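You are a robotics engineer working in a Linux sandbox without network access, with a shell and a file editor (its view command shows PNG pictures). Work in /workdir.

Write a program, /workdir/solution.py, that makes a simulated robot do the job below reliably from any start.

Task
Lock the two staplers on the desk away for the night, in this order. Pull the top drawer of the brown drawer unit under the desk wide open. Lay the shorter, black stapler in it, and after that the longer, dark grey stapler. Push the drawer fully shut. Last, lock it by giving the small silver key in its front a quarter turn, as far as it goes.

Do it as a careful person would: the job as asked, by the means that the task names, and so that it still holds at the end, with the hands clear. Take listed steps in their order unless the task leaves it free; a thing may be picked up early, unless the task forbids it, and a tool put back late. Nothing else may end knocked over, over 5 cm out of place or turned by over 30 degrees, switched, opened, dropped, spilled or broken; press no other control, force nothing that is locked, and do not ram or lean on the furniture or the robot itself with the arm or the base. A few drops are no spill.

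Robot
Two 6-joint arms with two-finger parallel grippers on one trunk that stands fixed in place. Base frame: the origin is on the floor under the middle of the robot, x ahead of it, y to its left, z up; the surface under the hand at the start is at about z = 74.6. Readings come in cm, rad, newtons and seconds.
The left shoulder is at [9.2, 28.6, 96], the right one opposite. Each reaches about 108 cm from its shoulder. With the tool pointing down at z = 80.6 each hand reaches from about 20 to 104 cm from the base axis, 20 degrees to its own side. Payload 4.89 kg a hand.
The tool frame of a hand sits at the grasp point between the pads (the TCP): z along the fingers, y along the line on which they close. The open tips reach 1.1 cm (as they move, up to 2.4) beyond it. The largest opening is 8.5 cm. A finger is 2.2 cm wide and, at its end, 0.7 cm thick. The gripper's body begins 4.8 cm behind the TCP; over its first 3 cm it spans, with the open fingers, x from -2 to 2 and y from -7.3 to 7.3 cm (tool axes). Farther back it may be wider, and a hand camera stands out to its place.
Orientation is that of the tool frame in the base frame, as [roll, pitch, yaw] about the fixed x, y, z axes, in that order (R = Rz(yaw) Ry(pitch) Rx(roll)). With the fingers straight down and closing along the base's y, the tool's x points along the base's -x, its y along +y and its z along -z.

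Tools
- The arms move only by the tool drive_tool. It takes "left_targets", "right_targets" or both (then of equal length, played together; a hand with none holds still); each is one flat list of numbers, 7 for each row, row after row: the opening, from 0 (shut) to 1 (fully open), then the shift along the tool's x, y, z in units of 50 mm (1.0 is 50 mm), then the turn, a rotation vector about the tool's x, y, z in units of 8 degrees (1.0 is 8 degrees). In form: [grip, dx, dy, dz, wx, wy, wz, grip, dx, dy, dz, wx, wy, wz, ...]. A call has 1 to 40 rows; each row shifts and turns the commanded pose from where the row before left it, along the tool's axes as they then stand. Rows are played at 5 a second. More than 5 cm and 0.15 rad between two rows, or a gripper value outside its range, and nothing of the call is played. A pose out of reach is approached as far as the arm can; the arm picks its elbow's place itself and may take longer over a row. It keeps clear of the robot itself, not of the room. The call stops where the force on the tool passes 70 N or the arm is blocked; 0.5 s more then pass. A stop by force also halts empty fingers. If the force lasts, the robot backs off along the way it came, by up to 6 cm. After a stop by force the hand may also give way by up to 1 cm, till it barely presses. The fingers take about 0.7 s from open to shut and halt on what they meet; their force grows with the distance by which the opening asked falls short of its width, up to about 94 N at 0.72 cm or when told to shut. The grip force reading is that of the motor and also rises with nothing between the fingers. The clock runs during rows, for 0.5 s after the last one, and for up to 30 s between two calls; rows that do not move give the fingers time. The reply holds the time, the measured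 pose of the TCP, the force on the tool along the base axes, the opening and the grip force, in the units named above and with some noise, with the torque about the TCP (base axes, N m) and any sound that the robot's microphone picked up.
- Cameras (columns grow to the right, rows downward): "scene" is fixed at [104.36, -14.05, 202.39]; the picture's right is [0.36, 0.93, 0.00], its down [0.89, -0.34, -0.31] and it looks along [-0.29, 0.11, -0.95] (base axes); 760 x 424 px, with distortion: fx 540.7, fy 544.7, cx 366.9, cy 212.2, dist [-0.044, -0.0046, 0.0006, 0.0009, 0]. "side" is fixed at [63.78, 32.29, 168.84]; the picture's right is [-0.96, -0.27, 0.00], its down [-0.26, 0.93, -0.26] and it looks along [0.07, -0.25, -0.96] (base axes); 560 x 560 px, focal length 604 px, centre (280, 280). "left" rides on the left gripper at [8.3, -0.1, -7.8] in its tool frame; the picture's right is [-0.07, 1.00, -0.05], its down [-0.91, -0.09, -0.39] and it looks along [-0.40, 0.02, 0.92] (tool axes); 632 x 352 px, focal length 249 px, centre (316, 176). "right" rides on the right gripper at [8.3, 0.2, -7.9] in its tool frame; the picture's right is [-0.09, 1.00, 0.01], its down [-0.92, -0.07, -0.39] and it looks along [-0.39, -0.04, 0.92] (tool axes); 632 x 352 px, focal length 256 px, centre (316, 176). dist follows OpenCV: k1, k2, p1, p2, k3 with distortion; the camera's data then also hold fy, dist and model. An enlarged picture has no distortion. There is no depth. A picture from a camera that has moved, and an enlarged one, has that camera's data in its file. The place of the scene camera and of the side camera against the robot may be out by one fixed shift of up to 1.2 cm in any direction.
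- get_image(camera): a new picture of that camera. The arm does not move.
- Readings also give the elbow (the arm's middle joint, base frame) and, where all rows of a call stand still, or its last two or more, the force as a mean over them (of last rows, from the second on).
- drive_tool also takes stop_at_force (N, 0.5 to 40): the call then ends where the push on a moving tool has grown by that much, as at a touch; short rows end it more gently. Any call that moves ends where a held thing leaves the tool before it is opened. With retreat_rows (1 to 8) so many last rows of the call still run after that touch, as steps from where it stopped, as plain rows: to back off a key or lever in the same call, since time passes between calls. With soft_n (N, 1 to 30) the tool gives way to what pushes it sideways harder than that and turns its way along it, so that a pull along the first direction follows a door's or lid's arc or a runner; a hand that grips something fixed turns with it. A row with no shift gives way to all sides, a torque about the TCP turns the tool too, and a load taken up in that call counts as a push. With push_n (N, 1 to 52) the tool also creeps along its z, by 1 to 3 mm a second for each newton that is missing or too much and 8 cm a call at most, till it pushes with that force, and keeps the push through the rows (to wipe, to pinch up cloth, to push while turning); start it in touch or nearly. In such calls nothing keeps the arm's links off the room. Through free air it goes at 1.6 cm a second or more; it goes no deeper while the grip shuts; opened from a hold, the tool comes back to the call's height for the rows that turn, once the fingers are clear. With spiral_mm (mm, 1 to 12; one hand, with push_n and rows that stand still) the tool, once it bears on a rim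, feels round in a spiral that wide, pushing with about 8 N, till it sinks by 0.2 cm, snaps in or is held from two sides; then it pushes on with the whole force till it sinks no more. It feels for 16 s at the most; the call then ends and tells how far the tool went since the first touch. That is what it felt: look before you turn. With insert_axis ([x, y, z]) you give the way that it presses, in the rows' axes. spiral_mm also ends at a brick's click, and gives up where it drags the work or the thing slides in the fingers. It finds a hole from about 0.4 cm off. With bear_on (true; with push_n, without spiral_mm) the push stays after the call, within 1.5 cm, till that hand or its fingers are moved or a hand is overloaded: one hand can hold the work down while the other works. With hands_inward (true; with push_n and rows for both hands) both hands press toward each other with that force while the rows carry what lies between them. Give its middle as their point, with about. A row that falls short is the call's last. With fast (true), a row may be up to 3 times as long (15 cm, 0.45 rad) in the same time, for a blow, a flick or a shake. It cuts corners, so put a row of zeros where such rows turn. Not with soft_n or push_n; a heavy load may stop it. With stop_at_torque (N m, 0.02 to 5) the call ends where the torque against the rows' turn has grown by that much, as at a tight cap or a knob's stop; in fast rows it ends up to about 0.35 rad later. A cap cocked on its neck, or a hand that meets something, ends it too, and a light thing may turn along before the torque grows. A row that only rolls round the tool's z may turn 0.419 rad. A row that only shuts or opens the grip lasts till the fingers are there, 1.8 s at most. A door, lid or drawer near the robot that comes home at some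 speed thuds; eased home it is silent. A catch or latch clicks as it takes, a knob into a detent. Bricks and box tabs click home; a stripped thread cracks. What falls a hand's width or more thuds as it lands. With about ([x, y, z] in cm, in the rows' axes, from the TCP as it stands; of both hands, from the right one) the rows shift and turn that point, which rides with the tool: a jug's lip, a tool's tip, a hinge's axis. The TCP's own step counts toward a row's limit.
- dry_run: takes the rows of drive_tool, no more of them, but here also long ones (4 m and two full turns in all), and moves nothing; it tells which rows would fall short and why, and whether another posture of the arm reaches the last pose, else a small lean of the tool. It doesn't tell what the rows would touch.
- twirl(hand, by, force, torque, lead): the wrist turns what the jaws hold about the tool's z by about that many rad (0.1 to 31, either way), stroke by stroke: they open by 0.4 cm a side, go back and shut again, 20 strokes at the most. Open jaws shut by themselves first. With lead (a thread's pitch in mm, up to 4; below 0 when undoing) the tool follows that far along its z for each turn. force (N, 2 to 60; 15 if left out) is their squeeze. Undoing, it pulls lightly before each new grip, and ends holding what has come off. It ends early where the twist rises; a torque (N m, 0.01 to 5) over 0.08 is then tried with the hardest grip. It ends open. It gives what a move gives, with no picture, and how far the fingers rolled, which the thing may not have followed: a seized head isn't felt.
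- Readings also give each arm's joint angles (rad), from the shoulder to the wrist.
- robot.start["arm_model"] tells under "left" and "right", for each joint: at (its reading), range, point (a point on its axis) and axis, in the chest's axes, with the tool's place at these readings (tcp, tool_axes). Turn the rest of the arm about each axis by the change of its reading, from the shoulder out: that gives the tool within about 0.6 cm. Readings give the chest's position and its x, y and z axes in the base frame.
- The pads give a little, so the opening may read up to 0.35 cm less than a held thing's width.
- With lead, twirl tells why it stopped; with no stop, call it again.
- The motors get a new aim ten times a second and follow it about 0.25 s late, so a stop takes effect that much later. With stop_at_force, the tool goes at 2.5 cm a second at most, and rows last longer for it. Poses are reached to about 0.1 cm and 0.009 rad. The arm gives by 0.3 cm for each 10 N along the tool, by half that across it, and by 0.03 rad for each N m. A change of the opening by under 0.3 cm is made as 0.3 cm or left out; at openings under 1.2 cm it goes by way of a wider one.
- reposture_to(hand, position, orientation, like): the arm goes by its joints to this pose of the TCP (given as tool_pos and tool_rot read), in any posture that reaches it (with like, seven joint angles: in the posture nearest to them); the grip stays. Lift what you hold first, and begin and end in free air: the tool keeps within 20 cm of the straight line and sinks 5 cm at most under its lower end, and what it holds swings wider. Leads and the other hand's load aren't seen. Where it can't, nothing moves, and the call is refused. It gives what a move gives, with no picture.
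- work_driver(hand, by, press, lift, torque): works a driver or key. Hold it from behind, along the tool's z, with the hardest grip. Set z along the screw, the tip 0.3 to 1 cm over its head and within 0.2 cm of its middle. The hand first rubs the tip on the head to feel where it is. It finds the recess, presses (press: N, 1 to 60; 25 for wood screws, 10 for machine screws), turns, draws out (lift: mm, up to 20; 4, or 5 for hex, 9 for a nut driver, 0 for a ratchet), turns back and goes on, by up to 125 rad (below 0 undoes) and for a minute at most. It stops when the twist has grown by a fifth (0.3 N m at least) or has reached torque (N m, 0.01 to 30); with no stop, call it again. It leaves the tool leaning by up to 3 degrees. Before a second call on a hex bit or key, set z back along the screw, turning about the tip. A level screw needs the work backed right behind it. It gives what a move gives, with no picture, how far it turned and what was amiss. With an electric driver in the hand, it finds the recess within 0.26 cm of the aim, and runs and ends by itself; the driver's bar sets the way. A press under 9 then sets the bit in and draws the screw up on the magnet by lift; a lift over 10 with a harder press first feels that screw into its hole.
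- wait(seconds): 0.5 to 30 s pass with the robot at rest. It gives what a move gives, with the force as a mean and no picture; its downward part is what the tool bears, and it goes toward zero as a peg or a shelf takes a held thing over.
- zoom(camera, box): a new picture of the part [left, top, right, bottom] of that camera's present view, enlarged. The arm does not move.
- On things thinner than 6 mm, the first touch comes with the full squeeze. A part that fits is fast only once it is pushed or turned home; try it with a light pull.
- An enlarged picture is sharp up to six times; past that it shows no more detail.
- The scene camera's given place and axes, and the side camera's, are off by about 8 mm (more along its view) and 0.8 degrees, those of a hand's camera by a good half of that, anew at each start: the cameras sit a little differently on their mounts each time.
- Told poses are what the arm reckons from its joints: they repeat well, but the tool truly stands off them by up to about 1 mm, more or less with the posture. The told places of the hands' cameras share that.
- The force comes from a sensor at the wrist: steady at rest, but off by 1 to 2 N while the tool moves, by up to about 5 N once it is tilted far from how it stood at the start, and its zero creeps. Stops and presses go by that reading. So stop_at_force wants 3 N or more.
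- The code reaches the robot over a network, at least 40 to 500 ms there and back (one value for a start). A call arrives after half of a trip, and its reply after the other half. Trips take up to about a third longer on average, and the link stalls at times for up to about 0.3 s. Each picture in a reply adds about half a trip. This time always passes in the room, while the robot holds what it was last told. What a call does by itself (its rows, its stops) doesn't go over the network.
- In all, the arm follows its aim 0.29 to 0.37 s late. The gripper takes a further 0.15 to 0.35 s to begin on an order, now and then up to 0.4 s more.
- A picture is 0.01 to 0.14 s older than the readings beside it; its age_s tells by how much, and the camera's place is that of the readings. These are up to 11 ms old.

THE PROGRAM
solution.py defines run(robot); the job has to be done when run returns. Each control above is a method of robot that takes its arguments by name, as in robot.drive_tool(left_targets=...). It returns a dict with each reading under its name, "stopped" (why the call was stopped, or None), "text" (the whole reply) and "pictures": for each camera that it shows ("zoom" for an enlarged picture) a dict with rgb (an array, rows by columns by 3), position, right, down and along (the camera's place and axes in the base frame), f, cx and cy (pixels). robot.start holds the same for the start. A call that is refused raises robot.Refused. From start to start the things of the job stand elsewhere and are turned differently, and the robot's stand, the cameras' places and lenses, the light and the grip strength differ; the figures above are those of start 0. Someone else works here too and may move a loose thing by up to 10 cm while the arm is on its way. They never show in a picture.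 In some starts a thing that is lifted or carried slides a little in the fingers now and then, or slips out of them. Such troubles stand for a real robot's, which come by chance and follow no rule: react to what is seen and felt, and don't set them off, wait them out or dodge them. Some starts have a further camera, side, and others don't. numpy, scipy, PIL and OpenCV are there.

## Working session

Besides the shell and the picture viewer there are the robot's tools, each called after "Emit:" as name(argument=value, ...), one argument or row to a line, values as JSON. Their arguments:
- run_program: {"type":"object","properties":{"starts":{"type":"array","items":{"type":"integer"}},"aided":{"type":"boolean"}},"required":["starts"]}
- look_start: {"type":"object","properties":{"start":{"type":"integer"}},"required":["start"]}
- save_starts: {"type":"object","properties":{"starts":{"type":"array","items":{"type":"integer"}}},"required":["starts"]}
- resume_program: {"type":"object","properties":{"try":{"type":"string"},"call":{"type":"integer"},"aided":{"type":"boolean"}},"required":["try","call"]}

Start 0 reads:
t: 0.0
left_tool_pos: [66.02, 42.66, 103.28]
left_tool_rot: [3.142, 0.0, -3.141]
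left_wrist_force: [0.0, 0.0, 0.0]
left_wrist_torque: [0.0, 0.0, 0.0]
left_width: 8.51
left_finger_force: 0.1
left_joint angles: [-0.236, 0.251, 0.0, 1.569, 1.82, 1.571, -0.236]
left_elbow: [16.4, 43.79, 137.19]
right_tool_pos: [62.06, -18.62, 95.67]
right_tool_rot: [-3.142, 0.0, 3.142]
right_wrist_force: [0.0, 0.0, 0.0]
right_wrist_torque: [0.0, 0.0, 0.0]
right_width: 8.51
right_finger_force: 0.1
right_joint angles: [0.173, 0.326, 0.0, 1.676, 2.002, 1.571, 0.173]
right_elbow: [19.28, -39.0, 136.29]
chest position: [0.0, -0.01, 95.99]
chest axes: [[1.0, 0.0, 0.0], [0.0, 1.0, 0.0], [0.0, 0.0, 1.0]]
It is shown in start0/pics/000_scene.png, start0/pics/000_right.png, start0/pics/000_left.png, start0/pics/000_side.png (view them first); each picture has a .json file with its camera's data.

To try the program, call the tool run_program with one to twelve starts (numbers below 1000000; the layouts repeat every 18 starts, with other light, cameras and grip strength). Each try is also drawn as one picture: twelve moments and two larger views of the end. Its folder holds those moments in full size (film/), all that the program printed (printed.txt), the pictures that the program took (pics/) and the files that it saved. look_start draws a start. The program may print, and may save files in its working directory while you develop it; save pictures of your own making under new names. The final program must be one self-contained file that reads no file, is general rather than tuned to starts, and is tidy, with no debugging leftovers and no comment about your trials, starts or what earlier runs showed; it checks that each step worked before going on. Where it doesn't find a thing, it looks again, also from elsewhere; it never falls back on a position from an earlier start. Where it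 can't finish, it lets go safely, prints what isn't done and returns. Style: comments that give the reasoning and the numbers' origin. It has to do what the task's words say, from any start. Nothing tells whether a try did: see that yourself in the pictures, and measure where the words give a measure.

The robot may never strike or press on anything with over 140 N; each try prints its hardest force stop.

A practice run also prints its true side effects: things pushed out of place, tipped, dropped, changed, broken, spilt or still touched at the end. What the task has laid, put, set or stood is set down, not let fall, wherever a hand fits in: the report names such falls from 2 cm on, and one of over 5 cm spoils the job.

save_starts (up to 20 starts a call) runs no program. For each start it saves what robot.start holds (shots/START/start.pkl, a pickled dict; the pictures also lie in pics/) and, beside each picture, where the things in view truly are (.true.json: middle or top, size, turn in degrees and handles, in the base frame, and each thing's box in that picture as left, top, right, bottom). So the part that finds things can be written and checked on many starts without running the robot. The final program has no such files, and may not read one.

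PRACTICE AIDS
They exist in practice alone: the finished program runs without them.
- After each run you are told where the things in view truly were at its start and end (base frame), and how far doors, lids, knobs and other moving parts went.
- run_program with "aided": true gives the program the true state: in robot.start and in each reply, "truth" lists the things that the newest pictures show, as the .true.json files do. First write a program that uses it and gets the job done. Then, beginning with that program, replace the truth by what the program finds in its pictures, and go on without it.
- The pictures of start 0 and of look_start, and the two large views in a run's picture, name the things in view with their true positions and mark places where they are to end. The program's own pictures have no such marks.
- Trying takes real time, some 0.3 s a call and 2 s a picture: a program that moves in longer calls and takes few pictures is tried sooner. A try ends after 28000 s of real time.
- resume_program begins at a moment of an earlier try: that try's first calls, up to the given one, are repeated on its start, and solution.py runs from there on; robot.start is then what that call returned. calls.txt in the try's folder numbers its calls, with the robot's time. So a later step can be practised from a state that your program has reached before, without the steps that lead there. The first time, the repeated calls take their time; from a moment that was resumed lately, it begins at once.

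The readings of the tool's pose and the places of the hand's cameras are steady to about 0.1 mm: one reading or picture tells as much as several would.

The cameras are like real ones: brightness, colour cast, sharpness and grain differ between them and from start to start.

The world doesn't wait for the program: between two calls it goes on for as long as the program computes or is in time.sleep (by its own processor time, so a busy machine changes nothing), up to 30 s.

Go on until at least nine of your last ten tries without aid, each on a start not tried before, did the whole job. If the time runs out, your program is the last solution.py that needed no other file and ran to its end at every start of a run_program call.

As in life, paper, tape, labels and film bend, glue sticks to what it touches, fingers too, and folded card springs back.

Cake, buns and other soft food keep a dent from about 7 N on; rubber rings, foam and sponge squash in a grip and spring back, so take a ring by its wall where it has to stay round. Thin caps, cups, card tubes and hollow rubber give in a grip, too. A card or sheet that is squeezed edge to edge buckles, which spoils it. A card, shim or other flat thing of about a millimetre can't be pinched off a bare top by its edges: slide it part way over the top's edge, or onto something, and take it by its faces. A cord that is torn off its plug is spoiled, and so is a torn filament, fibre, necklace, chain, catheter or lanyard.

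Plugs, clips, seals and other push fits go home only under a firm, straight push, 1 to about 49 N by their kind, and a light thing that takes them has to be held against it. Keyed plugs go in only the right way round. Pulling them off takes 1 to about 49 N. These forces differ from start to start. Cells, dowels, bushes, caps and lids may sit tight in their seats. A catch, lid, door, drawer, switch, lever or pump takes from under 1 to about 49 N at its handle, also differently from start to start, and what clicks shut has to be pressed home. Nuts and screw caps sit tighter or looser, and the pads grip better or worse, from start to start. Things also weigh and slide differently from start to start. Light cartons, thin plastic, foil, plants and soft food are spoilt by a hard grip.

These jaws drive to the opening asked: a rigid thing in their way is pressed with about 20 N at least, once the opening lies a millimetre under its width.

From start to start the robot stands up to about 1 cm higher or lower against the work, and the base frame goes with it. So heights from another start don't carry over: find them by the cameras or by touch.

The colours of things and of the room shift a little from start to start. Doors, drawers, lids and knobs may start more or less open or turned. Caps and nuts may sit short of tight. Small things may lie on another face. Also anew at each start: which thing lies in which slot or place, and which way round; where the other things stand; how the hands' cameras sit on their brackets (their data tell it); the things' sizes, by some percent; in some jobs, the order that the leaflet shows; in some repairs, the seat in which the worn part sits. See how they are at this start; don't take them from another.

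```bash
cd /workdir; ls -laR . | head -50; for f in start0/pics/*.json; do echo $f; cat $f; echo; done; python3 -V; nproc; pip list 2>/dev/null | head -50
```

```text
.:
total 16
drwxr-xr-x  4 agent agent 4096 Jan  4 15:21 .
drwxr-xr-x 22 root  root  4096 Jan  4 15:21 ..
drwxr-xr-x  2 agent agent 4096 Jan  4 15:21 pics
drwxr-xr-x  3 agent agent 4096 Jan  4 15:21 start0

./pics:
total 8
drwxr-xr-x 2 agent agent 4096 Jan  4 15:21 .
drwxr-xr-x 4 agent agent 4096 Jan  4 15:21 ..

./start0:
total 12
drwxr-xr-x 3 agent agent 4096 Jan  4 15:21 .
drwxr-xr-x 4 agent agent 4096 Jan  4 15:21 ..
drwxr-xr-x 2 agent agent 4096 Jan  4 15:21 pics

./start0/pics:
total 1524
drwxr-xr-x 2 agent agent   4096 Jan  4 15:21 .
drwxr-xr-x 3 agent agent   4096 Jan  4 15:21 ..
-rw-r--r-- 1 agent agent    193 Jan  1  1970 000_left.json
-rw-r--r-- 1 agent agent 326337 Jan  1  1970 000_left.png
-rw-r--r-- 1 agent agent    198 Jan  1  1970 000_right.json
-rw-r--r-- 1 agent agent 310468 Jan  1  1970 000_right.png
-rw-r--r-- 1 agent agent    273 Jan  1  1970 000_scene.json
-rw-r--r-- 1 agent agent 406720 Jan  1  1970 000_scene.png
-rw-r--r-- 1 agent agent    196 Jan  1  1970 000_side.json
-rw-r--r-- 1 agent agent 484067 Jan  1  1970 000_side.png
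start0/pics/000_left.json
{"position": [57.78, 42.5, 111.02], "right": [0.0734, 0.9958, 0.0556], "down": [0.9147, -0.0895, 0.3941], "along": [0.3973, 0.022, -0.9175], "f": 248.9, "cx": 316.0, "cy": 176.0, "age_s": 0.03}
start0/pics/000_right.json
{"position": [53.62, -18.47, 103.43], "right": [0.0859, 0.9963, -0.0086], "down": [0.9183, -0.0759, 0.3886], "along": [0.3865, -0.0413, -0.9214], "f": 256.5, "cx": 316.0, "cy": 176.0, "age_s": 0.05}
start0/pics/000_scene.json
{"position": [104.36, -14.05, 202.39], "right": [0.3615, 0.9324, 0.0], "down": [0.8871, -0.3439, -0.3078], "along": [-0.287, 0.1113, -0.9515], "f": 540.7, "cx": 366.9, "cy": 212.2, "fy": 544.7, "dist": [-0.044, -0.0046, 0.0006, 0.0009, 0], "model": "radial", "age_s": 0.05}
start0/pics/000_side.json
{"position": [63.78, 32.29, 168.84], "right": [-0.962, -0.2731, 0.0], "down": [-0.2635, 0.9279, -0.2639], "along": [0.0721, -0.2539, -0.9645], "f": 604.5, "cx": 280.0, "cy": 280.0, "age_s": 0.107}
Python 3.13.15
2
```

View /workdir/start0/pics/000_scene.png

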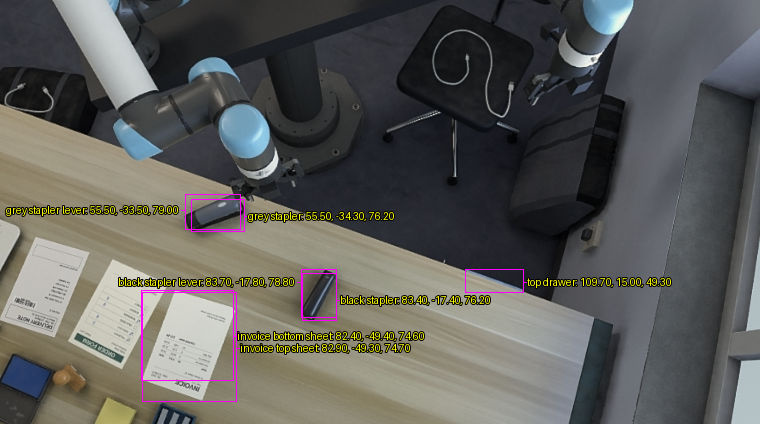

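View /workdir/start0/pics/000_right.png

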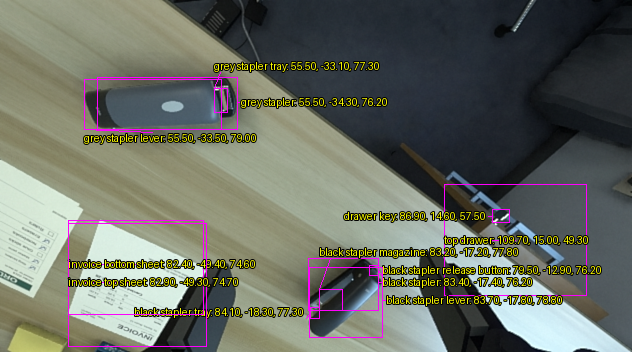

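View /workdir/start0/pics/000_left.png

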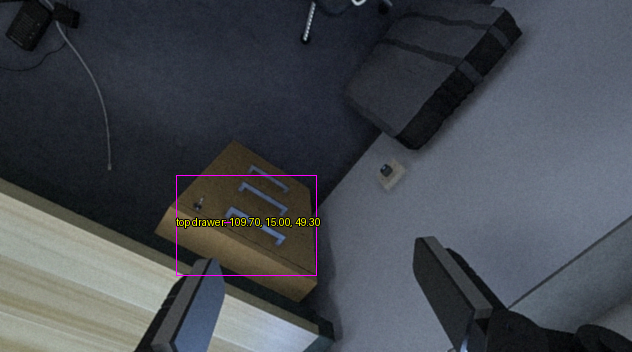

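View /workdir/start0/pics/000_side.png

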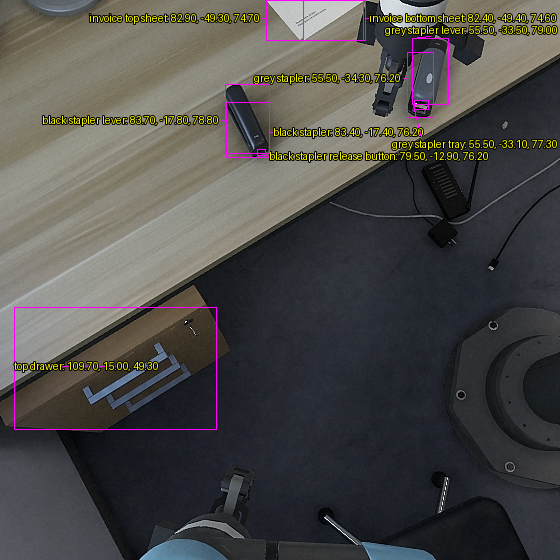

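Emit:
save_starts(
  starts=[0,1,2,3,4,5,6,7,8,9,10,11,12,13,14,15,16,17],
)

```text
shots/0: start.pkl, pics/000_scene.true.json, pics/000_right.true.json, pics/000_left.true.json, pics/000_side.true.json
shots/1: start.pkl, pics/000_scene.true.json, pics/000_right.true.json, pics/000_left.true.json, pics/000_side.true.json
shots/2: start.pkl, pics/000_scene.true.json, pics/000_right.true.json, pics/000_left.true.json, pics/000_side.true.json
shots/3: start.pkl, pics/000_scene.true.json, pics/000_right.true.json, pics/000_left.true.json, pics/000_side.true.json
shots/4: start.pkl, pics/000_scene.true.json, pics/000_right.true.json, pics/000_left.true.json, pics/000_side.true.json
shots/5: start.pkl, pics/000_scene.true.json, pics/000_right.true.json, pics/000_left.true.json, pics/000_side.true.json
shots/6: start.pkl, pics/000_scene.true.json, pics/000_right.true.json, pics/000_left.true.json, pics/000_side.true.json
shots/7: start.pkl, pics/000_scene.true.json, pics/000_right.true.json, pics/000_left.true.json, pics/000_side.true.json
shots/8: start.pkl, pics/000_scene.true.json, pics/000_right.true.json, pics/000_left.true.json, pics/000_side.true.json
shots/9: start.pkl, pics/000_scene.true.json, pics/000_right.true.json, pics/000_left.true.json, pics/000_side.true.json
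shots/10: start.pkl, pics/000_scene.true.json, pics/000_right.true.json, pics/000_left.true.json, pics/000_side.true.json
shots/11: start.pkl, pics/000_scene.true.json, pics/000_right.true.json, pics/000_left.true.json, pics/000_side.true.json
shots/12: start.pkl, pics/000_scene.true.json, pics/000_right.true.json, pics/000_left.true.json, pics/000_side.true.json
shots/13: start.pkl, pics/000_scene.true.json, pics/000_right.true.json, pics/000_left.true.json, pics/000_side.true.json
shots/14: start.pkl, pics/000_scene.true.json, pics/000_right.true.json, pics/000_left.true.json, pics/000_side.true.json
shots/15: start.pkl, pics/000_scene.true.json, pics/000_right.true.json, pics/000_left.true.json, pics/000_side.true.json
shots/16: start.pkl, pics/000_scene.true.json, pics/000_right.true.json, pics/000_left.true.json, pics/000_side.true.json
shots/17: start.pkl, pics/000_scene.true.json, pics/000_right.true.json, pics/000_left.true.json, pics/000_side.true.json
```

```bash
cd /workdir; ls shots/0 shots/0/pics; for f in shots/0/pics/*.true.json; do echo $f; cat $f; echo; done; python3 -c "
import pickle,pprint
d=pickle.load(open('shots/0/start.pkl','rb'))
for k,v in d.items():
    if k=='pictures':
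        for c,p in v.items(): print(c,{a:(b.shape if a=='rgb' else b) for a,b in p.items()})
    else: print(k); pprint.pprint(v,width=200)
import cv2,scipy,numpy,PIL
print(cv2.__version__,scipy.__version__,numpy.__version__)
"; python3 -c "import matplotlib" ; python3 -c "import sklearn"; python3 -c "import torch"; free -g; which gcc g++
```

```text
shots/0:
pics
start.pkl

shots/0/pics:
000_left.json
000_left.png
000_left.true.json
000_right.json
000_right.png
000_right.true.json
000_scene.json
000_scene.png
000_scene.true.json
000_side.json
000_side.png
000_side.true.json
shots/0/pics/000_left.true.json
{"time_s": 0.0, "things": [{"name": "top drawer", "centre": [109.7, 15.0, 49.3], "handles": [[94.1, 28.4, 55.3]], "moves": "slides", "axis": [-0.75, 0.66, 0.0], "now": 0.0, "shut_open": [0.0, 35.0], "box": [176, 175, 316, 275]}, {"name": "black stapler", "centre": [83.4, -17.4, 76.2], "size": [3.4, 11.8, 3.2], "yaw": -139.0, "tilt": 0, "foot_top_z": [74.6, 77.8]}, {"name": "grey stapler", "centre": [55.5, -34.3, 76.2], "size": [4.2, 13.8, 3.2], "yaw": 0.0, "tilt": 0, "foot_top_z": [74.6, 77.8]}, {"name": "drawer key", "centre": [86.9, 14.6, 57.5], "handles": [[84.3, 16.9, 57.5]], "moves": "turns", "axis": [0.75, -0.66, 0.0], "pivot": [86.0, 15.4, 57.5], "now": 0.0, "shut_open": [0.0, 90.0]}, {"name": "grey stapler lever", "centre": [55.5, -33.5, 79.0], "handles": [[55.5, -29.9, 80.4]], "moves": "turns", "axis": [-1.0, 0.0, 0.0], "pivot": [55.5, -40.0, 77.4], "now": -0.0, "shut_open": [0.0, 10.0]}, {"name": "grey stapler tray", "centre": [55.5, -33.1, 77.3], "handles": [[55.5, -28.2, 77.4]], "moves": "slides", "axis": [0.0, 1.0, 0.0], "now": 0.02, "shut_open": [0.0, 8.2]}, {"name": "black stapler release button", "centre": [79.5, -12.9, 76.2], "handles": [[79.3, -12.7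, 76.1]], "moves": "slides", "axis": [0.66, -0.75, 0.0], "now": -0.0, "shut_open": [0.0, 0.3]}, {"name": "black stapler lever", "centre": [83.7, -17.8, 78.8], "handles": [[85.8, -20.2, 79.9]], "moves": "turns", "axis": [0.75, 0.66, 0.0], "pivot": [80.3, -13.9, 77.4], "now": -0.0, "shut_open": [0.0, 12.0]}, {"name": "black stapler magazine", "centre": [83.2, -17.2, 77.8], "moves": "turns", "axis": [0.75, 0.66, 0.0], "pivot": [80.3, -13.9, 77.4], "now": 0.0, "shut_open": [0.0, 8.0]}, {"name": "black stapler tray", "centre": [84.1, -18.3, 77.3], "handles": [[86.7, -21.3, 77.4]], "moves": "slides", "axis": [0.66, -0.75, 0.0], "now": 0.02, "shut_open": [0.0, 8.2]}, {"name": "invoice bottom sheet", "centre": [82.4, -49.4, 74.6], "corners": [[86.4, -61.6, 74.6], [95.3, -49.8, 74.6], [78.5, -37.1, 74.6], [69.6, -49.0, 74.6]], "top_z": 74.6, "own_corners": [[78.5, -37.1, 74.6], [69.6, -49.0, 74.6], [86.4, -61.6, 74.6], [95.3, -49.8, 74.6]], "lies_open": 1.0}, {"name": "invoice top sheet", "centre": [82.9, -49.3, 74.7], "corners": [[86.5, -61.6, 74.7], [95.7, -50.0, 74.7], [79.3, -36.9, 74.7], [70.1, -48.5, 74.7]], "top_z": 74.7, "own_corners": [[79.3, -36.9, 74.7], [70.1, -48.5, 74.7], [86.5, -61.6, 74.7], [95.7, -50.0, 74.7]], "lies_open": 1.0}]}
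shots/0/pics/000_right.true.json
{"time_s": 0.0, "things": [{"name": "top drawer", "centre": [109.7, 15.0, 49.3], "handles": [[94.1, 28.4, 55.3]], "moves": "slides", "axis": [-0.75, 0.66, 0.0], "now": 0.0, "shut_open": [0.0, 35.0], "box": [444, 184, 586, 295]}, {"name": "black stapler", "centre": [83.4, -17.4, 76.2], "size": [3.4, 11.8, 3.2], "yaw": -139.0, "tilt": 0, "foot_top_z": [74.6, 77.8], "box": [308, 258, 378, 310]}, {"name": "grey stapler", "centre": [55.5, -34.3, 76.2], "size": [4.2, 13.8, 3.2], "yaw": 0.0, "tilt": 0, "foot_top_z": [74.6, 77.8], "box": [97, 77, 237, 129]}, {"name": "drawer key", "centre": [86.9, 14.6, 57.5], "handles": [[84.3, 16.9, 57.5]], "moves": "turns", "axis": [0.75, -0.66, 0.0], "pivot": [86.0, 15.4, 57.5], "now": 0.0, "shut_open": [0.0, 90.0], "box": [492, 209, 509, 222]}, {"name": "grey stapler lever", "centre": [55.5, -33.5, 79.0], "handles": [[55.5, -29.9, 80.4]], "moves": "turns", "axis": [-1.0, 0.0, 0.0], "pivot": [55.5, -40.0, 77.4], "now": -0.0, "shut_open": [0.0, 10.0], "box": [84, 79, 221, 129]}, {"name": "grey stapler tray", "centre": [55.5, -33.1, 77.3], "handles": [[55.5, -28.2, 77.4]], "moves": "slides", "axis": [0.0, 1.0, 0.0], "now": 0.02, "shut_open": [0.0, 8.2], "box": [214, 88, 227, 112]}, {"name": "black stapler release button", "centre": [79.5, -12.9, 76.2], "handles": [[79.3, -12.7, 76.1]], "moves": "slides", "axis": [0.66, -0.75, 0.0], "now": -0.0, "shut_open": [0.0, 0.3], "box": [369, 265, 378, 275]}, {"name": "black stapler lever", "centre": [83.7, -17.8, 78.8], "handles": [[85.8, -20.2, 79.9]], "moves": "turns", "axis": [0.75, 0.66, 0.0], "pivot": [80.3, -13.9, 77.4], "now": -0.0, "shut_open": [0.0, 12.0], "box": [309, 267, 382, 337]}, {"name": "black stapler magazine", "centre": [83.2, -17.2, 77.8], "moves": "turns",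 "axis": [0.75, 0.66, 0.0], "pivot": [80.3, -13.9, 77.4], "now": 0.0, "shut_open": [0.0, 8.0], "box": [319, 289, 342, 310]}, {"name": "black stapler tray", "centre": [84.1, -18.3, 77.3], "handles": [[86.7, -21.3, 77.4]], "moves": "slides", "axis": [0.66, -0.75, 0.0], "now": 0.02, "shut_open": [0.0, 8.2], "box": [310, 307, 319, 318]}, {"name": "invoice bottom sheet", "centre": [82.4, -49.4, 74.6], "corners": [[86.4, -61.6, 74.6], [95.3, -49.8, 74.6], [78.5, -37.1, 74.6], [69.6, -49.0, 74.6]], "top_z": 74.6, "own_corners": [[78.5, -37.1, 74.6], [69.6, -49.0, 74.6], [86.4, -61.6, 74.6], [95.3, -49.8, 74.6]], "lies_open": 1.0, "box": [68, 220, 203, 314]}, {"name": "invoice top sheet", "centre": [82.9, -49.3, 74.7], "corners": [[86.5, -61.6, 74.7], [95.7, -50.0, 74.7], [79.3, -36.9, 74.7], [70.1, -48.5, 74.7]], "top_z": 74.7, "own_corners": [[79.3, -36.9, 74.7], [70.1, -48.5, 74.7], [86.5, -61.6, 74.7], [95.7, -50.0, 74.7]], "lies_open": 1.0, "box": [68, 223, 206, 346]}]}
shots/0/pics/000_scene.true.json
{"time_s": 0.0, "things": [{"name": "top drawer", "centre": [109.7, 15.0, 49.3], "handles": [[94.1, 28.4, 55.3]], "moves": "slides", "axis": [-0.75, 0.66, 0.0], "now": 0.0, "shut_open": [0.0, 35.0], "box": [465, 269, 523, 292]}, {"name": "black stapler", "centre": [83.4, -17.4, 76.2], "size": [3.4, 11.8, 3.2], "yaw": -139.0, "tilt": 0, "foot_top_z": [74.6, 77.8], "box": [302, 273, 336, 320]}, {"name": "grey stapler", "centre": [55.5, -34.3, 76.2], "size": [4.2, 13.8, 3.2], "yaw": 0.0, "tilt": 0, "foot_top_z": [74.6, 77.8], "box": [191, 199, 244, 231]}, {"name": "drawer key", "centre": [86.9, 14.6, 57.5], "handles": [[84.3, 16.9, 57.5]], "moves": "turns", "axis": [0.75, -0.66, 0.0], "pivot": [86.0, 15.4, 57.5], "now": 0.0, "shut_open": [0.0, 90.0]}, {"name": "grey stapler lever",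 "centre": [55.5, -33.5, 79.0], "handles": [[55.5, -29.9, 80.4]], "moves": "turns", "axis": [-1.0, 0.0, 0.0], "pivot": [55.5, -40.0, 77.4], "now": -0.0, "shut_open": [0.0, 10.0], "box": [185, 194, 240, 229]}, {"name": "grey stapler tray", "centre": [55.5, -33.1, 77.3], "handles": [[55.5, -28.2, 77.4]], "moves": "slides", "axis": [0.0, 1.0, 0.0], "now": 0.02, "shut_open": [0.0, 8.2]}, {"name": "black stapler release button", "centre": [79.5, -12.9, 76.2], "handles": [[79.3, -12.7, 76.1]], "moves": "slides", "axis": [0.66, -0.75, 0.0], "now": -0.0, "shut_open": [0.0, 0.3]}, {"name": "black stapler lever", "centre": [83.7, -17.8, 78.8], "handles": [[85.8, -20.2, 79.9]], "moves": "turns", "axis": [0.75, 0.66, 0.0], "pivot": [80.3, -13.9, 77.4], "now": -0.0, "shut_open": [0.0, 12.0], "box": [301, 269, 336, 317]}, {"name": "black stapler magazine", "centre": [83.2, -17.2, 77.8], "moves": "turns", "axis": [0.75, 0.66, 0.0], "pivot": [80.3, -13.9, 77.4], "now": 0.0, "shut_open": [0.0, 8.0]}, {"name": "black stapler tray", "centre": [84.1, -18.3, 77.3], "handles": [[86.7, -21.3, 77.4]], "moves": "slides", "axis": [0.66, -0.75, 0.0], "now": 0.02, "shut_open": [0.0, 8.2]}, {"name": "invoice bottom sheet", "centre": [82.4, -49.4, 74.6], "corners": [[86.4, -61.6, 74.6], [95.3, -49.8, 74.6], [78.5, -37.1, 74.6], [69.6, -49.0, 74.6]], "top_z": 74.6, "own_corners": [[78.5, -37.1, 74.6], [69.6, -49.0, 74.6], [86.4, -61.6, 74.6], [95.3, -49.8, 74.6]], "lies_open": 1.0, "box": [141, 290, 233, 380]}, {"name": "invoice top sheet", "centre": [82.9, -49.3, 74.7], "corners": [[86.5, -61.6, 74.7], [95.7, -50.0, 74.7], [79.3, -36.9, 74.7], [70.1, -48.5, 74.7]], "top_z": 74.7, "own_corners": [[79.3, -36.9, 74.7], [70.1, -48.5, 74.7], [86.5, -61.6, 74.7], [95.7, -50.0, 74.7]], "lies_open": 1.0, "box":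 [142, 292, 236, 401]}]}
shots/0/pics/000_side.true.json
{"time_s": 0.0, "things": [{"name": "top drawer", "centre": [109.7, 15.0, 49.3], "handles": [[94.1, 28.4, 55.3]], "moves": "slides", "axis": [-0.75, 0.66, 0.0], "now": 0.0, "shut_open": [0.0, 35.0], "box": [14, 307, 216, 429]}, {"name": "black stapler", "centre": [83.4, -17.4, 76.2], "size": [3.4, 11.8, 3.2], "yaw": -139.0, "tilt": 0, "foot_top_z": [74.6, 77.8], "box": [226, 102, 269, 157]}, {"name": "grey stapler", "centre": [55.5, -34.3, 76.2], "size": [4.2, 13.8, 3.2], "yaw": 0.0, "tilt": 0, "foot_top_z": [74.6, 77.8], "box": [407, 52, 433, 117]}, {"name": "drawer key", "centre": [86.9, 14.6, 57.5], "handles": [[84.3, 16.9, 57.5]], "moves": "turns", "axis": [0.75, -0.66, 0.0], "pivot": [86.0, 15.4, 57.5], "now": 0.0, "shut_open": [0.0, 90.0]}, {"name": "grey stapler lever", "centre": [55.5, -33.5, 79.0], "handles": [[55.5, -29.9, 80.4]], "moves": "turns", "axis": [-1.0, 0.0, 0.0], "pivot": [55.5, -40.0, 77.4], "now": -0.0, "shut_open": [0.0, 10.0], "box": [412, 38, 448, 104]}, {"name": "grey stapler tray", "centre": [55.5, -33.1, 77.3], "handles": [[55.5, -28.2, 77.4]], "moves": "slides", "axis": [0.0, 1.0, 0.0], "now": 0.02, "shut_open": [0.0, 8.2], "box": [414, 100, 428, 109]}, {"name": "black stapler release button", "centre": [79.5, -12.9, 76.2], "handles": [[79.3, -12.7, 76.1]], "moves": "slides", "axis": [0.66, -0.75, 0.0], "now": -0.0, "shut_open": [0.0, 0.3], "box": [257, 149, 265, 155]}, {"name": "black stapler lever", "centre": [83.7, -17.8, 78.8], "handles": [[85.8, -20.2, 79.9]], "moves": "turns", "axis": [0.75, 0.66, 0.0], "pivot": [80.3, -13.9, 77.4], "now": -0.0, "shut_open": [0.0, 12.0], "box": [225, 84, 269, 153]}, {"name": "black stapler magazine", "centre": [83.2, -17.2, 77.8], "moves": "turns",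 "axis": [0.75, 0.66, 0.0], "pivot": [80.3, -13.9, 77.4], "now": 0.0, "shut_open": [0.0, 8.0]}, {"name": "black stapler tray", "centre": [84.1, -18.3, 77.3], "handles": [[86.7, -21.3, 77.4]], "moves": "slides", "axis": [0.66, -0.75, 0.0], "now": 0.02, "shut_open": [0.0, 8.2]}, {"name": "invoice bottom sheet", "centre": [82.4, -49.4, 74.6], "corners": [[86.4, -61.6, 74.6], [95.3, -49.8, 74.6], [78.5, -37.1, 74.6], [69.6, -49.0, 74.6]], "top_z": 74.6, "own_corners": [[78.5, -37.1, 74.6], [69.6, -49.0, 74.6], [86.4, -61.6, 74.6], [95.3, -49.8, 74.6]], "lies_open": 1.0, "box": [303, 0, 365, 40]}, {"name": "invoice top sheet", "centre": [82.9, -49.3, 74.7], "corners": [[86.5, -61.6, 74.7], [95.7, -50.0, 74.7], [79.3, -36.9, 74.7], [70.1, -48.5, 74.7]], "top_z": 74.7, "own_corners": [[79.3, -36.9, 74.7], [70.1, -48.5, 74.7], [86.5, -61.6, 74.7], [95.7, -50.0, 74.7]], "lies_open": 1.0, "box": [266, 0, 363, 40]}]}
stopped
None
text
('t: 0.0\n'
 'left_tool_pos: [66.02, 42.66, 103.28]\n'
 'left_tool_rot: [3.142, 0.0, -3.141]\n'
 'left_wrist_force: [0.0, 0.0, 0.0]\n'
 'left_wrist_torque: [0.0, 0.0, 0.0]\n'
 'left_width: 8.51\n'
 'left_finger_force: 0.1\n'
 'left_joint angles: [-0.236, 0.251, 0.0, 1.569, 1.82, 1.571, -0.236]\n'
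 'left_elbow: [16.4, 43.79, 137.19]\n'
 'right_tool_pos: [62.06, -18.62, 95.67]\n'
 'right_tool_rot: [-3.142, 0.0, 3.142]\n'
 'right_wrist_force: [0.0, 0.0, 0.0]\n'
 'right_wrist_torque: [0.0, 0.0, 0.0]\n'
 'right_width: 8.51\n'
 'right_finger_force: 0.1\n'
 'right_joint angles: [0.173, 0.326, 0.0, 1.676, 2.002, 1.571, 0.173]\n'
 'right_elbow: [19.28, -39.0, 136.29]\n'
 'chest position: [0.0, -0.01, 95.99]\n'
 'chest axes: [[1.0, 0.0, 0.0], [0.0, 1.0, 0.0], [0.0, 0.0, 1.0]]')
t
0.0
left_tool_pos
[66.02, 42.66, 103.28]
left_tool_rot
[3.142, 0.0, -3.141]
left_wrist_force
[0.0, 0.0, 0.0]
left_wrist_torque
[0.0, 0.0, 0.0]
left_width
8.51
left_finger_force
0.1
left_joint angles
[-0.236, 0.251, 0.0, 1.569, 1.82, 1.571, -0.236]
left_elbow
[16.4, 43.79, 137.19]
right_tool_pos
[62.06, -18.62, 95.67]
right_tool_rot
[-3.142, 0.0, 3.142]
right_wrist_force
[0.0, 0.0, 0.0]
right_wrist_torque
[0.0, 0.0, 0.0]
right_width
8.51
right_finger_force
0.1
right_joint angles
[0.173, 0.326, 0.0, 1.676, 2.002, 1.571, 0.173]
right_elbow
[19.28, -39.0, 136.29]
chest position
[0.0, -0.01, 95.99]
chest axes
[[1.0, 0.0, 0.0], [0.0, 1.0, 0.0], [0.0, 0.0, 1.0]]
scene {'position': array([104.36, -14.05, 202.39]), 'right': array([0.3615, 0.9324, 0.    ]), 'down': array([ 0.8871, -0.3439, -0.3078]), 'along': array([-0.287 ,  0.1113, -0.9515]), 'f': 540.7, 'cx': 366.9, 'cy': 212.2, 'fy': 544.7, 'dist': array([-0.044 , -0.0046,  0.0006,  0.0009,  0.    ]), 'model': 'radial', 'age_s': 0.05, 'rgb': (424, 760, 3)}
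right {'position': array([ 53.62, -18.47, 103.43]), 'right': array([ 0.0859,  0.9963, -0.0086]), 'down': array([ 0.9183, -0.0759,  0.3886]), 'along': array([ 0.3865, -0.0413, -0.9214]), 'f': 256.5, 'cx': 316.0, 'cy': 176.0, 'age_s': 0.05, 'rgb': (352, 632, 3)}
left {'position': array([ 57.78,  42.5 , 111.02]), 'right': array([0.0734, 0.9958, 0.0556]), 'down': array([ 0.9147, -0.0895,  0.3941]), 'along': array([ 0.3973,  0.022 , -0.9175]), 'f': 248.9, 'cx': 316.0, 'cy': 176.0, 'age_s': 0.03, 'rgb': (352, 632, 3)}
side {'position': array([ 63.78,  32.29, 168.84]), 'right': array([-0.962 , -0.2731,  0.    ]), 'down': array([-0.2635,  0.9279, -0.2639]), 'along': array([ 0.0721, -0.2539, -0.9645]), 'f': 604.5, 'cx': 280.0, 'cy': 280.0, 'age_s': 0.107, 'rgb': (560, 560, 3)}
arm_model
{'left': {'at': [-0.23614, 0.2508, 0.0, 1.56975, 1.82038, 1.5708, -0.23614],
          'axis': [[0.0, 0.0, -1.0], [-0.2339, 0.9722, 0.0], [0.0, 0.0, 0.0], [-0.2339, 0.9722, 0.0], [0.2339, -0.9722, 0.0], [0.9722, 0.2339, -0.0002], [0.0002, 0.0001, 1.0]],
          'point': [[6.0, 42.0, 0.0], [9.23, 28.58, 0.0], [9.23, 28.58, 0.0], [16.42, 43.79, 41.17], [53.35, 52.67, 31.48], [56.32, 40.33, 31.48], [66.04, 42.66, 21.48]],
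          'range': [[-2.96706, 2.96706], [-1.65806, 1.95477], [0.0, 0.0], [0.03491, 2.86234], [-1.15192, 4.76475], [-2.96706, 2.96706], [-3.05433, 3.05433]],
          'slides': [False, False, False, False, False, False, False],
          'tcp': [66.04, 42.66, 7.28],
          'tool_axes': [[-1.0, 0.0, 0.0002], [0.0, 1.0, -0.0001], [-0.0002, -0.0001, -1.0]]},
 'right': {'at': [0.17261, 0.32638, 0.0, 1.67604, 2.00259, 1.57062, 0.17261],
           'axis': [[0.0, 0.0, 1.0], [-0.1717, 0.9851, 0.0], [0.0, 0.0, 0.0], [-0.1717, 0.9851, 0.0], [0.1717, -0.9851, 0.0], [-0.9851, -0.1717, -0.0003], [0.0002, 0.0001, -1.0]],
           'point': [[6.0, -42.0, 0.0], [3.63, -28.41, 0.0], [3.63, -28.41, 0.0], [19.3, -38.97, 40.26], [54.38, -32.86, 23.86], [52.2, -20.34, 23.86], [62.05, -18.62, 13.86]],
           'range': [[-2.96706, 2.96706], [-1.65806, 1.95477], [0.0, 0.0], [0.03491, 2.86234], [-1.15192, 4.76475], [-2.96706, 2.96706], [-3.05433, 3.05433]],
           'slides': [False, False, False, False, False, False, False],
           'tcp': [62.06, -18.62, -0.34],
           'tool_axes': [[-1.0, 0.0, -0.0002], [0.0, 1.0, 0.0001], [0.0002, 0.0001, -1.0]]}}
4.12.0 1.16.1 2.3.5
               total        used        free      shared  buff/cache   available
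Mem:               3           0           3           0           0           3
Swap:              0           0           0Traceback (most recent call last):
  File "<string>", line 1, in <module>
    import matplotlib
ModuleNotFoundError: No module named 'matplotlib'
Traceback (most recent call last):
  File "<string>", line 1, in <module>
    import sklearn
ModuleNotFoundError: No module named 'sklearn'
Traceback (most recent call last):
  File "<string>", line 1, in <module>
    import torch
ModuleNotFoundError: No module named 'torch'
which: no gcc in (/usr/local/sbin:/usr/local/bin:/usr/sbin:/usr/bin:/sbin:/bin)
which: no g++ in (/usr/local/sbin:/usr/local/bin:/usr/sbin:/usr/bin:/sbin:/bin)
```

```bash
cd /workdir; mkdir -p dev; cat > dev/summ.py <<'E'
import pickle,json,sys,numpy as np,glob,os
for s in sorted(int(x) for x in os.listdir('shots')):
    d=pickle.load(open(f'shots/{s}/start.pkl','rb'))
    T={t['name']:t for t in json.load(open(f'shots/{s}/pics/000_scene.true.json'))['things']}
    D=T['top drawer'];K=T['drawer key'];B=T['black stapler'];G=T['grey stapler']
    ax=np.array(D['axis']); u=np.array([ax[1],-ax[0],0])
    h=np.array(D['handles'][0])
    rel=lambda p:np.round([(np.array(p)-h)@ax,(np.array(p)-h)@u,(np.array(p)-h)[2]],1).tolist()
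    print(s,list(d['pictures']),'L',d['left_tool_pos'],'R',d['right_tool_pos'])
    print('   handle',D['handles'],'ang',round(np.degrees(np.arctan2(ax[1],ax[0]))),D['now'],D['shut_open'],'centre',rel(D['centre']),'key',rel(K['handles'][0]),rel(K['pivot']),K['now'],K['shut_open'],round(np.array(K['axis'])@ax))
    print('   black',B['centre'],B['size'],B['yaw'],B['tilt'],B['foot_top_z'],rel(B['centre']),'grey',G['centre'],G['size'],G['yaw'],G['tilt'],rel(G['centre']))
    print('   scene',d['pictures']['scene']['position'],d['pictures']['scene']['rgb'].shape,'side',d['pictures'].get('side',{}).get('position'), [n for n in T if 'stapler' not in n and 'drawer' not in n])
E
python3 dev/summ.py
cat > dev/mont.py <<'E'
import pickle,sys,numpy as np,cv2
cam=sys.argv[1]; ss=[int(x) for x in sys.argv[3:]]
ims=[]
for s in ss:
    d=pickle.load(open(f'shots/{s}/start.pkl','rb'))
    im=d['pictures'][cam]['rgb'][:,:,::-1].copy()
    im=cv2.resize(im,(632,352) if cam!='side' else (500,500))
    cv2.putText(im,str(s),(5,25),0,0.9,(0,255,255),2); ims.append(im)
while len(ims)%3: ims.append(ims[0]*0)
cv2.imwrite(sys.argv[2],np.vstack([np.hstack(ims[i:i+3]) for i in range(0,len(ims),3)]))
E
for c in scene left right side; do python3 dev/mont.py $c dev/m_${c}_a.png 0 1 2 3 4 5 6 7 8;python3 dev/mont.py $c dev/m_${c}_b.png 9 10 11 12 13 14 15 16 17; done
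```

```text
0 ['scene', 'right', 'left', 'side'] L [66.02, 42.66, 103.28] R [62.06, -18.62, 95.67]
   handle [[94.1, 28.4, 55.3]] ang 139 0.0 [0.0, 35.0] centre [-20.5, 0.2, -6.0] key [-0.2, -15.1, 2.2] [-2.5, -15.1, 2.2] 0.0 [0.0, 90.0] -1
   black [83.4, -17.4, 76.2] [3.4, 11.8, 3.2] -139.0 0 [74.6, 77.8] [-22.2, -41.4, 20.9] grey [55.5, -34.3, 76.2] [4.2, 13.8, 3.2] 0.0 0 [-12.4, -72.5, 20.9]
   scene [104.36 -14.05 202.39] (424, 760, 3) side [ 63.78  32.29 168.84] ['invoice bottom sheet', 'invoice top sheet']
1 ['scene', 'right', 'left', 'side'] L [57.4, 37.48, 98.27] R [54.57, -12.84, 105.77]
   handle [[94.1, 22.3, 56.4]] ang 134 0.0 [0.0, 35.0] centre [-20.5, 0.4, -6.0] key [-0.2, -15.0, 2.2] [-2.4, -15.0, 2.2] 0.0 [0.0, 90.0] -1
   black [56.8, -36.0, 77.3] [3.4, 11.8, 3.2] -4.0 0 [75.7, 78.9] [-16.2, -67.1, 20.9] grey [60.6, -50.0, 77.3] [4.2, 13.8, 3.2] -48.0 0 [-28.9, -74.0, 20.9]
   scene [ 66.02  39.73 169.75] (424, 760, 3) side [ 31.84 -68.19 140.9 ] []
2 ['scene', 'right', 'left', 'side'] L [48.77, 36.84, 104.81] R [56.01, -1.33, 107.13]
   handle [[90.9, 33.4, 56.3]] ang 139 0.0 [0.0, 35.0] centre [-20.6, 0.3, -6.0] key [-0.2, -15.1, 2.2] [-2.5, -15.1, 2.2] 0.0 [0.0, 90.0] -1
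   black [76.1, -5.6, 77.2] [3.4, 11.8, 3.2] 33.0 0 [75.6, 78.8] [-14.6, -39.0, 20.9] grey [53.0, -28.1, 77.2] [4.2, 13.8, 3.2] 29.0 0 [-12.2, -71.1, 20.9]
   scene [ 83.68   4.05 174.06] (424, 760, 3) side [ 66.6   90.35 133.55] []
3 ['scene', 'right', 'left', 'side'] L [50.06, 25.26, 106.18] R [57.66, -16.55, 103.49]
   handle [[90.5, 25.3, 56.2]] ang 136 0.0 [0.0, 35.0] centre [-20.7, 0.3, -6.0] key [-0.4, -15.2, 2.1] [-2.6, -15.2, 2.1] 0.0 [0.0, 90.0] -1
   black [51.8, -30.9, 77.1] [3.4, 11.8, 3.2] 103.0 0 [75.5, 78.7] [-11.5, -67.6, 20.9] grey [44.3, -52.8, 77.1] [4.2, 13.8, 3.2] -36.0 0 [-21.4, -88.6, 20.9]
   scene [ 36.14  39.36 208.57] (424, 760, 3) side [  3.07 104.33 147.32] []
4 ['scene', 'right', 'left', 'side'] L [42.18, 43.31, 105.84] R [55.18, 9.76, 96.62]
   handle [[55.6, 83.5, 56.4]] ang 175 0.0 [0.0, 35.0] centre [-20.6, 0.2, -6.0] key [-0.2, -15.1, 2.2] [-2.5, -15.1, 2.2] 0.0 [0.0, 90.0] -1
   black [78.5, 33.9, 77.3] [3.4, 11.8, 3.2] 81.0 0 [75.7, 78.9] [-27.4, -47.5, 20.9] grey [67.3, 21.2, 77.3] [4.2, 13.8, 3.2] -151.0 0 [-17.3, -61.2, 20.9]
   scene [ 43.92  52.25 172.29] (424, 760, 3) side [-16.86  91.08 132.56] ['invoice bottom sheet', 'invoice top sheet', 'order form bottom sheet', 'order form top sheet']
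5 ['scene', 'right', 'left', 'side'] L [58.3, 25.34, 102.14] R [54.64, -12.49, 102.34]
   handle [[96.5, 20.5, 54.9]] ang 132 0.0 [0.0, 35.0] centre [-20.6, 0.2, -6.0] key [-0.3, -15.1, 2.2] [-2.5, -15.1, 2.2] 0.0 [0.0, 90.0] -1
   black [58.8, -28.1, 75.8] [3.4, 11.8, 3.2] 13.0 0 [74.2, 77.4] [-10.7, -60.5, 20.9] grey [65.6, -40.0, 75.8] [4.2, 13.8, 3.2] 90.0 0 [-24.1, -63.4, 20.9]
   scene [ 66.36 -26.01 164.94] (424, 760, 3) side [ 26.9   64.92 128.77] []
6 ['scene', 'right', 'left', 'side'] L [55.43, 30.51, 100.74] R [59.66, -16.1, 101.16]
   handle [[103.6, 21.6, 55.1]] ang 134 0.0 [0.0, 35.0] centre [-20.6, 0.3, -6.0] key [-0.2, -15.0, 2.2] [-2.4, -15.0, 2.2] 0.0 [0.0, 90.0] -1
   black [90.5, -13.1, 76.0] [3.4, 11.8, 3.2] -89.0 0 [74.4, 77.6] [-15.9, -33.4, 20.9] grey [59.1, -34.9, 76.0] [4.2, 13.8, 3.2] 121.0 0 [-10.0, -71.0, 20.9]
   scene [ 95.85  -0.36 169.5 ] (424, 760, 3) side [ 90.27  60.92 148.98] []
7 ['scene', 'right', 'left', 'side'] L [67.46, 31.57, 96.56] R [69.27, -29.48, 99.94]
   handle [[99.8, 12.8, 54.7]] ang 129 0.0 [0.0, 35.0] centre [-20.7, 0.3, -6.0] key [-0.3, -15.2, 2.2] [-2.5, -15.1, 2.2] 0.0 [0.0, 90.0] -1
   black [77.4, -34.2, 75.6] [3.4, 11.8, 3.2] -144.0 0 [74.0, 77.2] [-22.5, -47.1, 20.9] grey [54.4, -41.0, 75.6] [4.2, 13.8, 3.2] -149.0 0 [-13.4, -69.3, 20.9]
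   scene [ 70.5   30.9  161.19] (424, 760, 3) side [ 40.39  69.24 121.71] ['invoice bottom sheet', 'invoice top sheet']
8 ['scene', 'right', 'left', 'side'] L [54.91, 47.6, 103.42] R [64.3, -7.07, 97.7]
   handle [[93.2, 35.2, 55.3]] ang 139 0.0 [0.0, 35.0] centre [-20.6, 0.4, -6.1] key [-0.4, -15.1, 2.1] [-2.5, -15.1, 2.1] 0.0 [0.0, 90.0] -1
   black [77.3, -14.6, 76.2] [3.4, 11.8, 3.2] 38.0 0 [74.6, 77.8] [-20.9, -47.8, 20.9] grey [61.4, -27.6, 76.2] [4.2, 13.8, 3.2] 13.0 0 [-17.6, -68.1, 20.9]
   scene [ 81.81   4.32 170.4 ] (424, 760, 3) side [ 26.79  80.   126.82] []
9 ['scene', 'right', 'left', 'side'] L [51.16, 53.93, 105.31] R [47.16, 5.44, 104.33]
   handle [[55.7, 81.1, 55.9]] ang 177 0.0 [0.0, 35.0] centre [-20.6, 0.4, -6.0] key [-0.3, -15.1, 2.2] [-2.5, -15.1, 2.2] 0.0 [0.0, 90.0] -1
   black [73.1, 50.2, 76.8] [3.4, 11.8, 3.2] -9.0 0 [75.2, 78.4] [-18.9, -30.0, 20.9] grey [63.4, 13.2, 76.8] [4.2, 13.8, 3.2] -142.0 0 [-11.1, -67.5, 20.9]
   scene [ 71.86  73.   168.47] (424, 760, 3) side [-43.29  83.81 160.16] []
10 ['scene', 'right', 'left', 'side'] L [49.35, 41.83, 96.18] R [63.63, -12.84, 97.8]
   handle [[86.5, 33.5, 55.0]] ang 142 0.0 [0.0, 35.0] centre [-20.5, 0.3, -6.0] key [-0.3, -15.1, 2.1] [-2.4, -15.0, 2.1] 0.0 [0.0, 90.0] -1
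   black [50.4, -35.7, 75.9] [3.4, 11.8, 3.2] -136.0 0 [74.3, 77.5] [-14.7, -76.4, 20.9] grey [63.2, -29.3, 75.9] [4.2, 13.8, 3.2] 105.0 0 [-20.8, -63.4, 20.9]
   scene [ 7.6730e+01 -2.0000e-02  1.6845e+02] (424, 760, 3) side [ 54.    71.36 145.96] ['invoice bottom sheet', 'invoice top sheet']
11 ['scene', 'right', 'left', 'side'] L [65.18, 33.83, 103.63] R [54.06, -14.92, 98.32]
   handle [[90.7, 21.3, 55.0]] ang 135 0.0 [0.0, 35.0] centre [-20.6, 0.3, -6.1] key [-0.3, -15.0, 2.1] [-2.5, -15.1, 2.1] 0.0 [0.0, 90.0] -1
   black [84.1, -44.7, 75.9] [3.4, 11.8, 3.2] 163.0 0 [74.3, 77.5] [-42.2, -50.9, 20.9] grey [49.2, -48.2, 75.9] [4.2, 13.8, 3.2] -24.0 0 [-20.3, -78.1, 20.9]
   scene [ 79.68  -4.44 174.54] (424, 760, 3) side [ 21.9   61.14 135.56] []
12 ['scene', 'right', 'left', 'side'] L [48.19, 34.77, 106.68] R [60.8, -13.64, 105.95]
   handle [[96.0, 28.9, 55.9]] ang 139 0.0 [0.0, 35.0] centre [-20.8, 0.3, -6.1] key [-0.4, -15.2, 2.1] [-2.5, -15.2, 2.1] 0.0 [0.0, 90.0] -1
   black [95.2, -12.4, 76.8] [3.4, 11.8, 3.2] 35.0 0 [75.2, 78.4] [-26.6, -31.9, 20.9] grey [53.9, -43.9, 76.8] [4.2, 13.8, 3.2] 11.0 0 [-16.1, -83.1, 20.9]
   scene [ 82.24   8.55 179.03] (424, 760, 3) side [-36.42 137.4  226.17] []
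13 ['scene', 'right', 'left', 'side'] L [58.77, 28.98, 104.73] R [50.64, -24.04, 104.86]
   handle [[94.0, 18.7, 55.1]] ang 134 0.0 [0.0, 35.0] centre [-20.7, 0.4, -6.0] key [-0.4, -15.2, 2.2] [-2.6, -15.1, 2.2] 0.0 [0.0, 90.0] -1
   black [87.8, -34.0, 76.0] [3.4, 11.8, 3.2] 127.0 0 [74.4, 77.6] [-33.6, -41.4, 20.9] grey [46.2, -49.1, 76.0] [4.2, 13.8, 3.2] -9.0 0 [-15.4, -81.9, 20.9]
   scene [ 47.57  33.71 205.98] (424, 760, 3) side [ -2.33 100.44 200.39] []
14 ['scene', 'right', 'left', 'side'] L [56.37, 33.3, 105.84] R [62.18, -15.18, 101.04]
   handle [[87.4, 32.0, 55.3]] ang 141 0.0 [0.0, 35.0] centre [-20.5, 0.2, -6.0] key [-0.3, -15.1, 2.1] [-2.4, -15.1, 2.1] 0.0 [0.0, 90.0] -1
   black [87.8, -9.7, 76.2] [3.4, 11.8, 3.2] -150.0 0 [74.6, 77.8] [-26.6, -31.9, 20.9] grey [63.0, -33.9, 76.2] [4.2, 13.8, 3.2] 134.0 0 [-22.7, -66.1, 20.9]
   scene [ 96.38  31.07 165.54] (424, 760, 3) side [-29.31  80.69 198.75] ['invoice bottom sheet', 'invoice top sheet']
15 ['scene', 'right', 'left', 'side'] L [14.69, 79.09, 104.81] R [46.61, 8.53, 101.76]
   handle [[39.2, 85.6, 56.4]] ang -175 0.0 [0.0, 35.0] centre [-20.7, 0.3, -6.1] key [-0.2, -15.1, 2.1] [-2.5, -15.1, 2.1] 0.0 [0.0, 90.0] -1
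   black [57.1, 50.9, 77.3] [3.4, 11.8, 3.2] 0.0 0 [75.7, 78.9] [-14.8, -36.3, 20.9] grey [58.1, 18.3, 77.3] [4.2, 13.8, 3.2] -114.0 0 [-12.8, -69.0, 20.9]
   scene [ 57.04  27.34 168.29] (424, 760, 3) side [-81.17  28.71 195.11] []
16 ['scene', 'right', 'left', 'side'] L [61.03, 38.69, 101.87] R [64.96, -18.43, 98.42]
   handle [[95.3, 24.6, 55.2]] ang 134 0.0 [0.0, 35.0] centre [-20.6, 0.3, -6.1] key [-0.3, -15.1, 2.1] [-2.5, -15.1, 2.1] 0.0 [0.0, 90.0] -1
   black [68.5, -19.3, 76.1] [3.4, 11.8, 3.2] -68.0 0 [74.5, 77.7] [-13.1, -49.6, 20.9] grey [40.6, -42.8, 76.1] [4.2, 13.8, 3.2] 33.0 0 [-10.8, -85.9, 20.9]
   scene [ 97.05  -0.54 172.52] (424, 760, 3) side [ 80.7   70.18 146.97] ['invoice bottom sheet', 'invoice top sheet']
17 ['scene', 'right', 'left', 'side'] L [66.97, 41.77, 102.27] R [59.36, -10.7, 97.55]
   handle [[97.3, 37.7, 56.3]] ang 142 0.0 [0.0, 35.0] centre [-20.7, 0.3, -6.1] key [-0.3, -15.2, 2.1] [-2.5, -15.2, 2.1] 0.0 [0.0, 90.0] -1
   black [68.7, -33.1, 77.2] [3.4, 11.8, 3.2] -35.0 0 [75.6, 78.8] [-21.3, -73.7, 20.9] grey [62.4, -46.4, 77.2] [4.2, 13.8, 3.2] 141.0 0 [-24.6, -88.1, 20.9]
   scene [119.35  24.66 204.4 ] (424, 760, 3) side [ 82.65  87.55 140.64] []
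```

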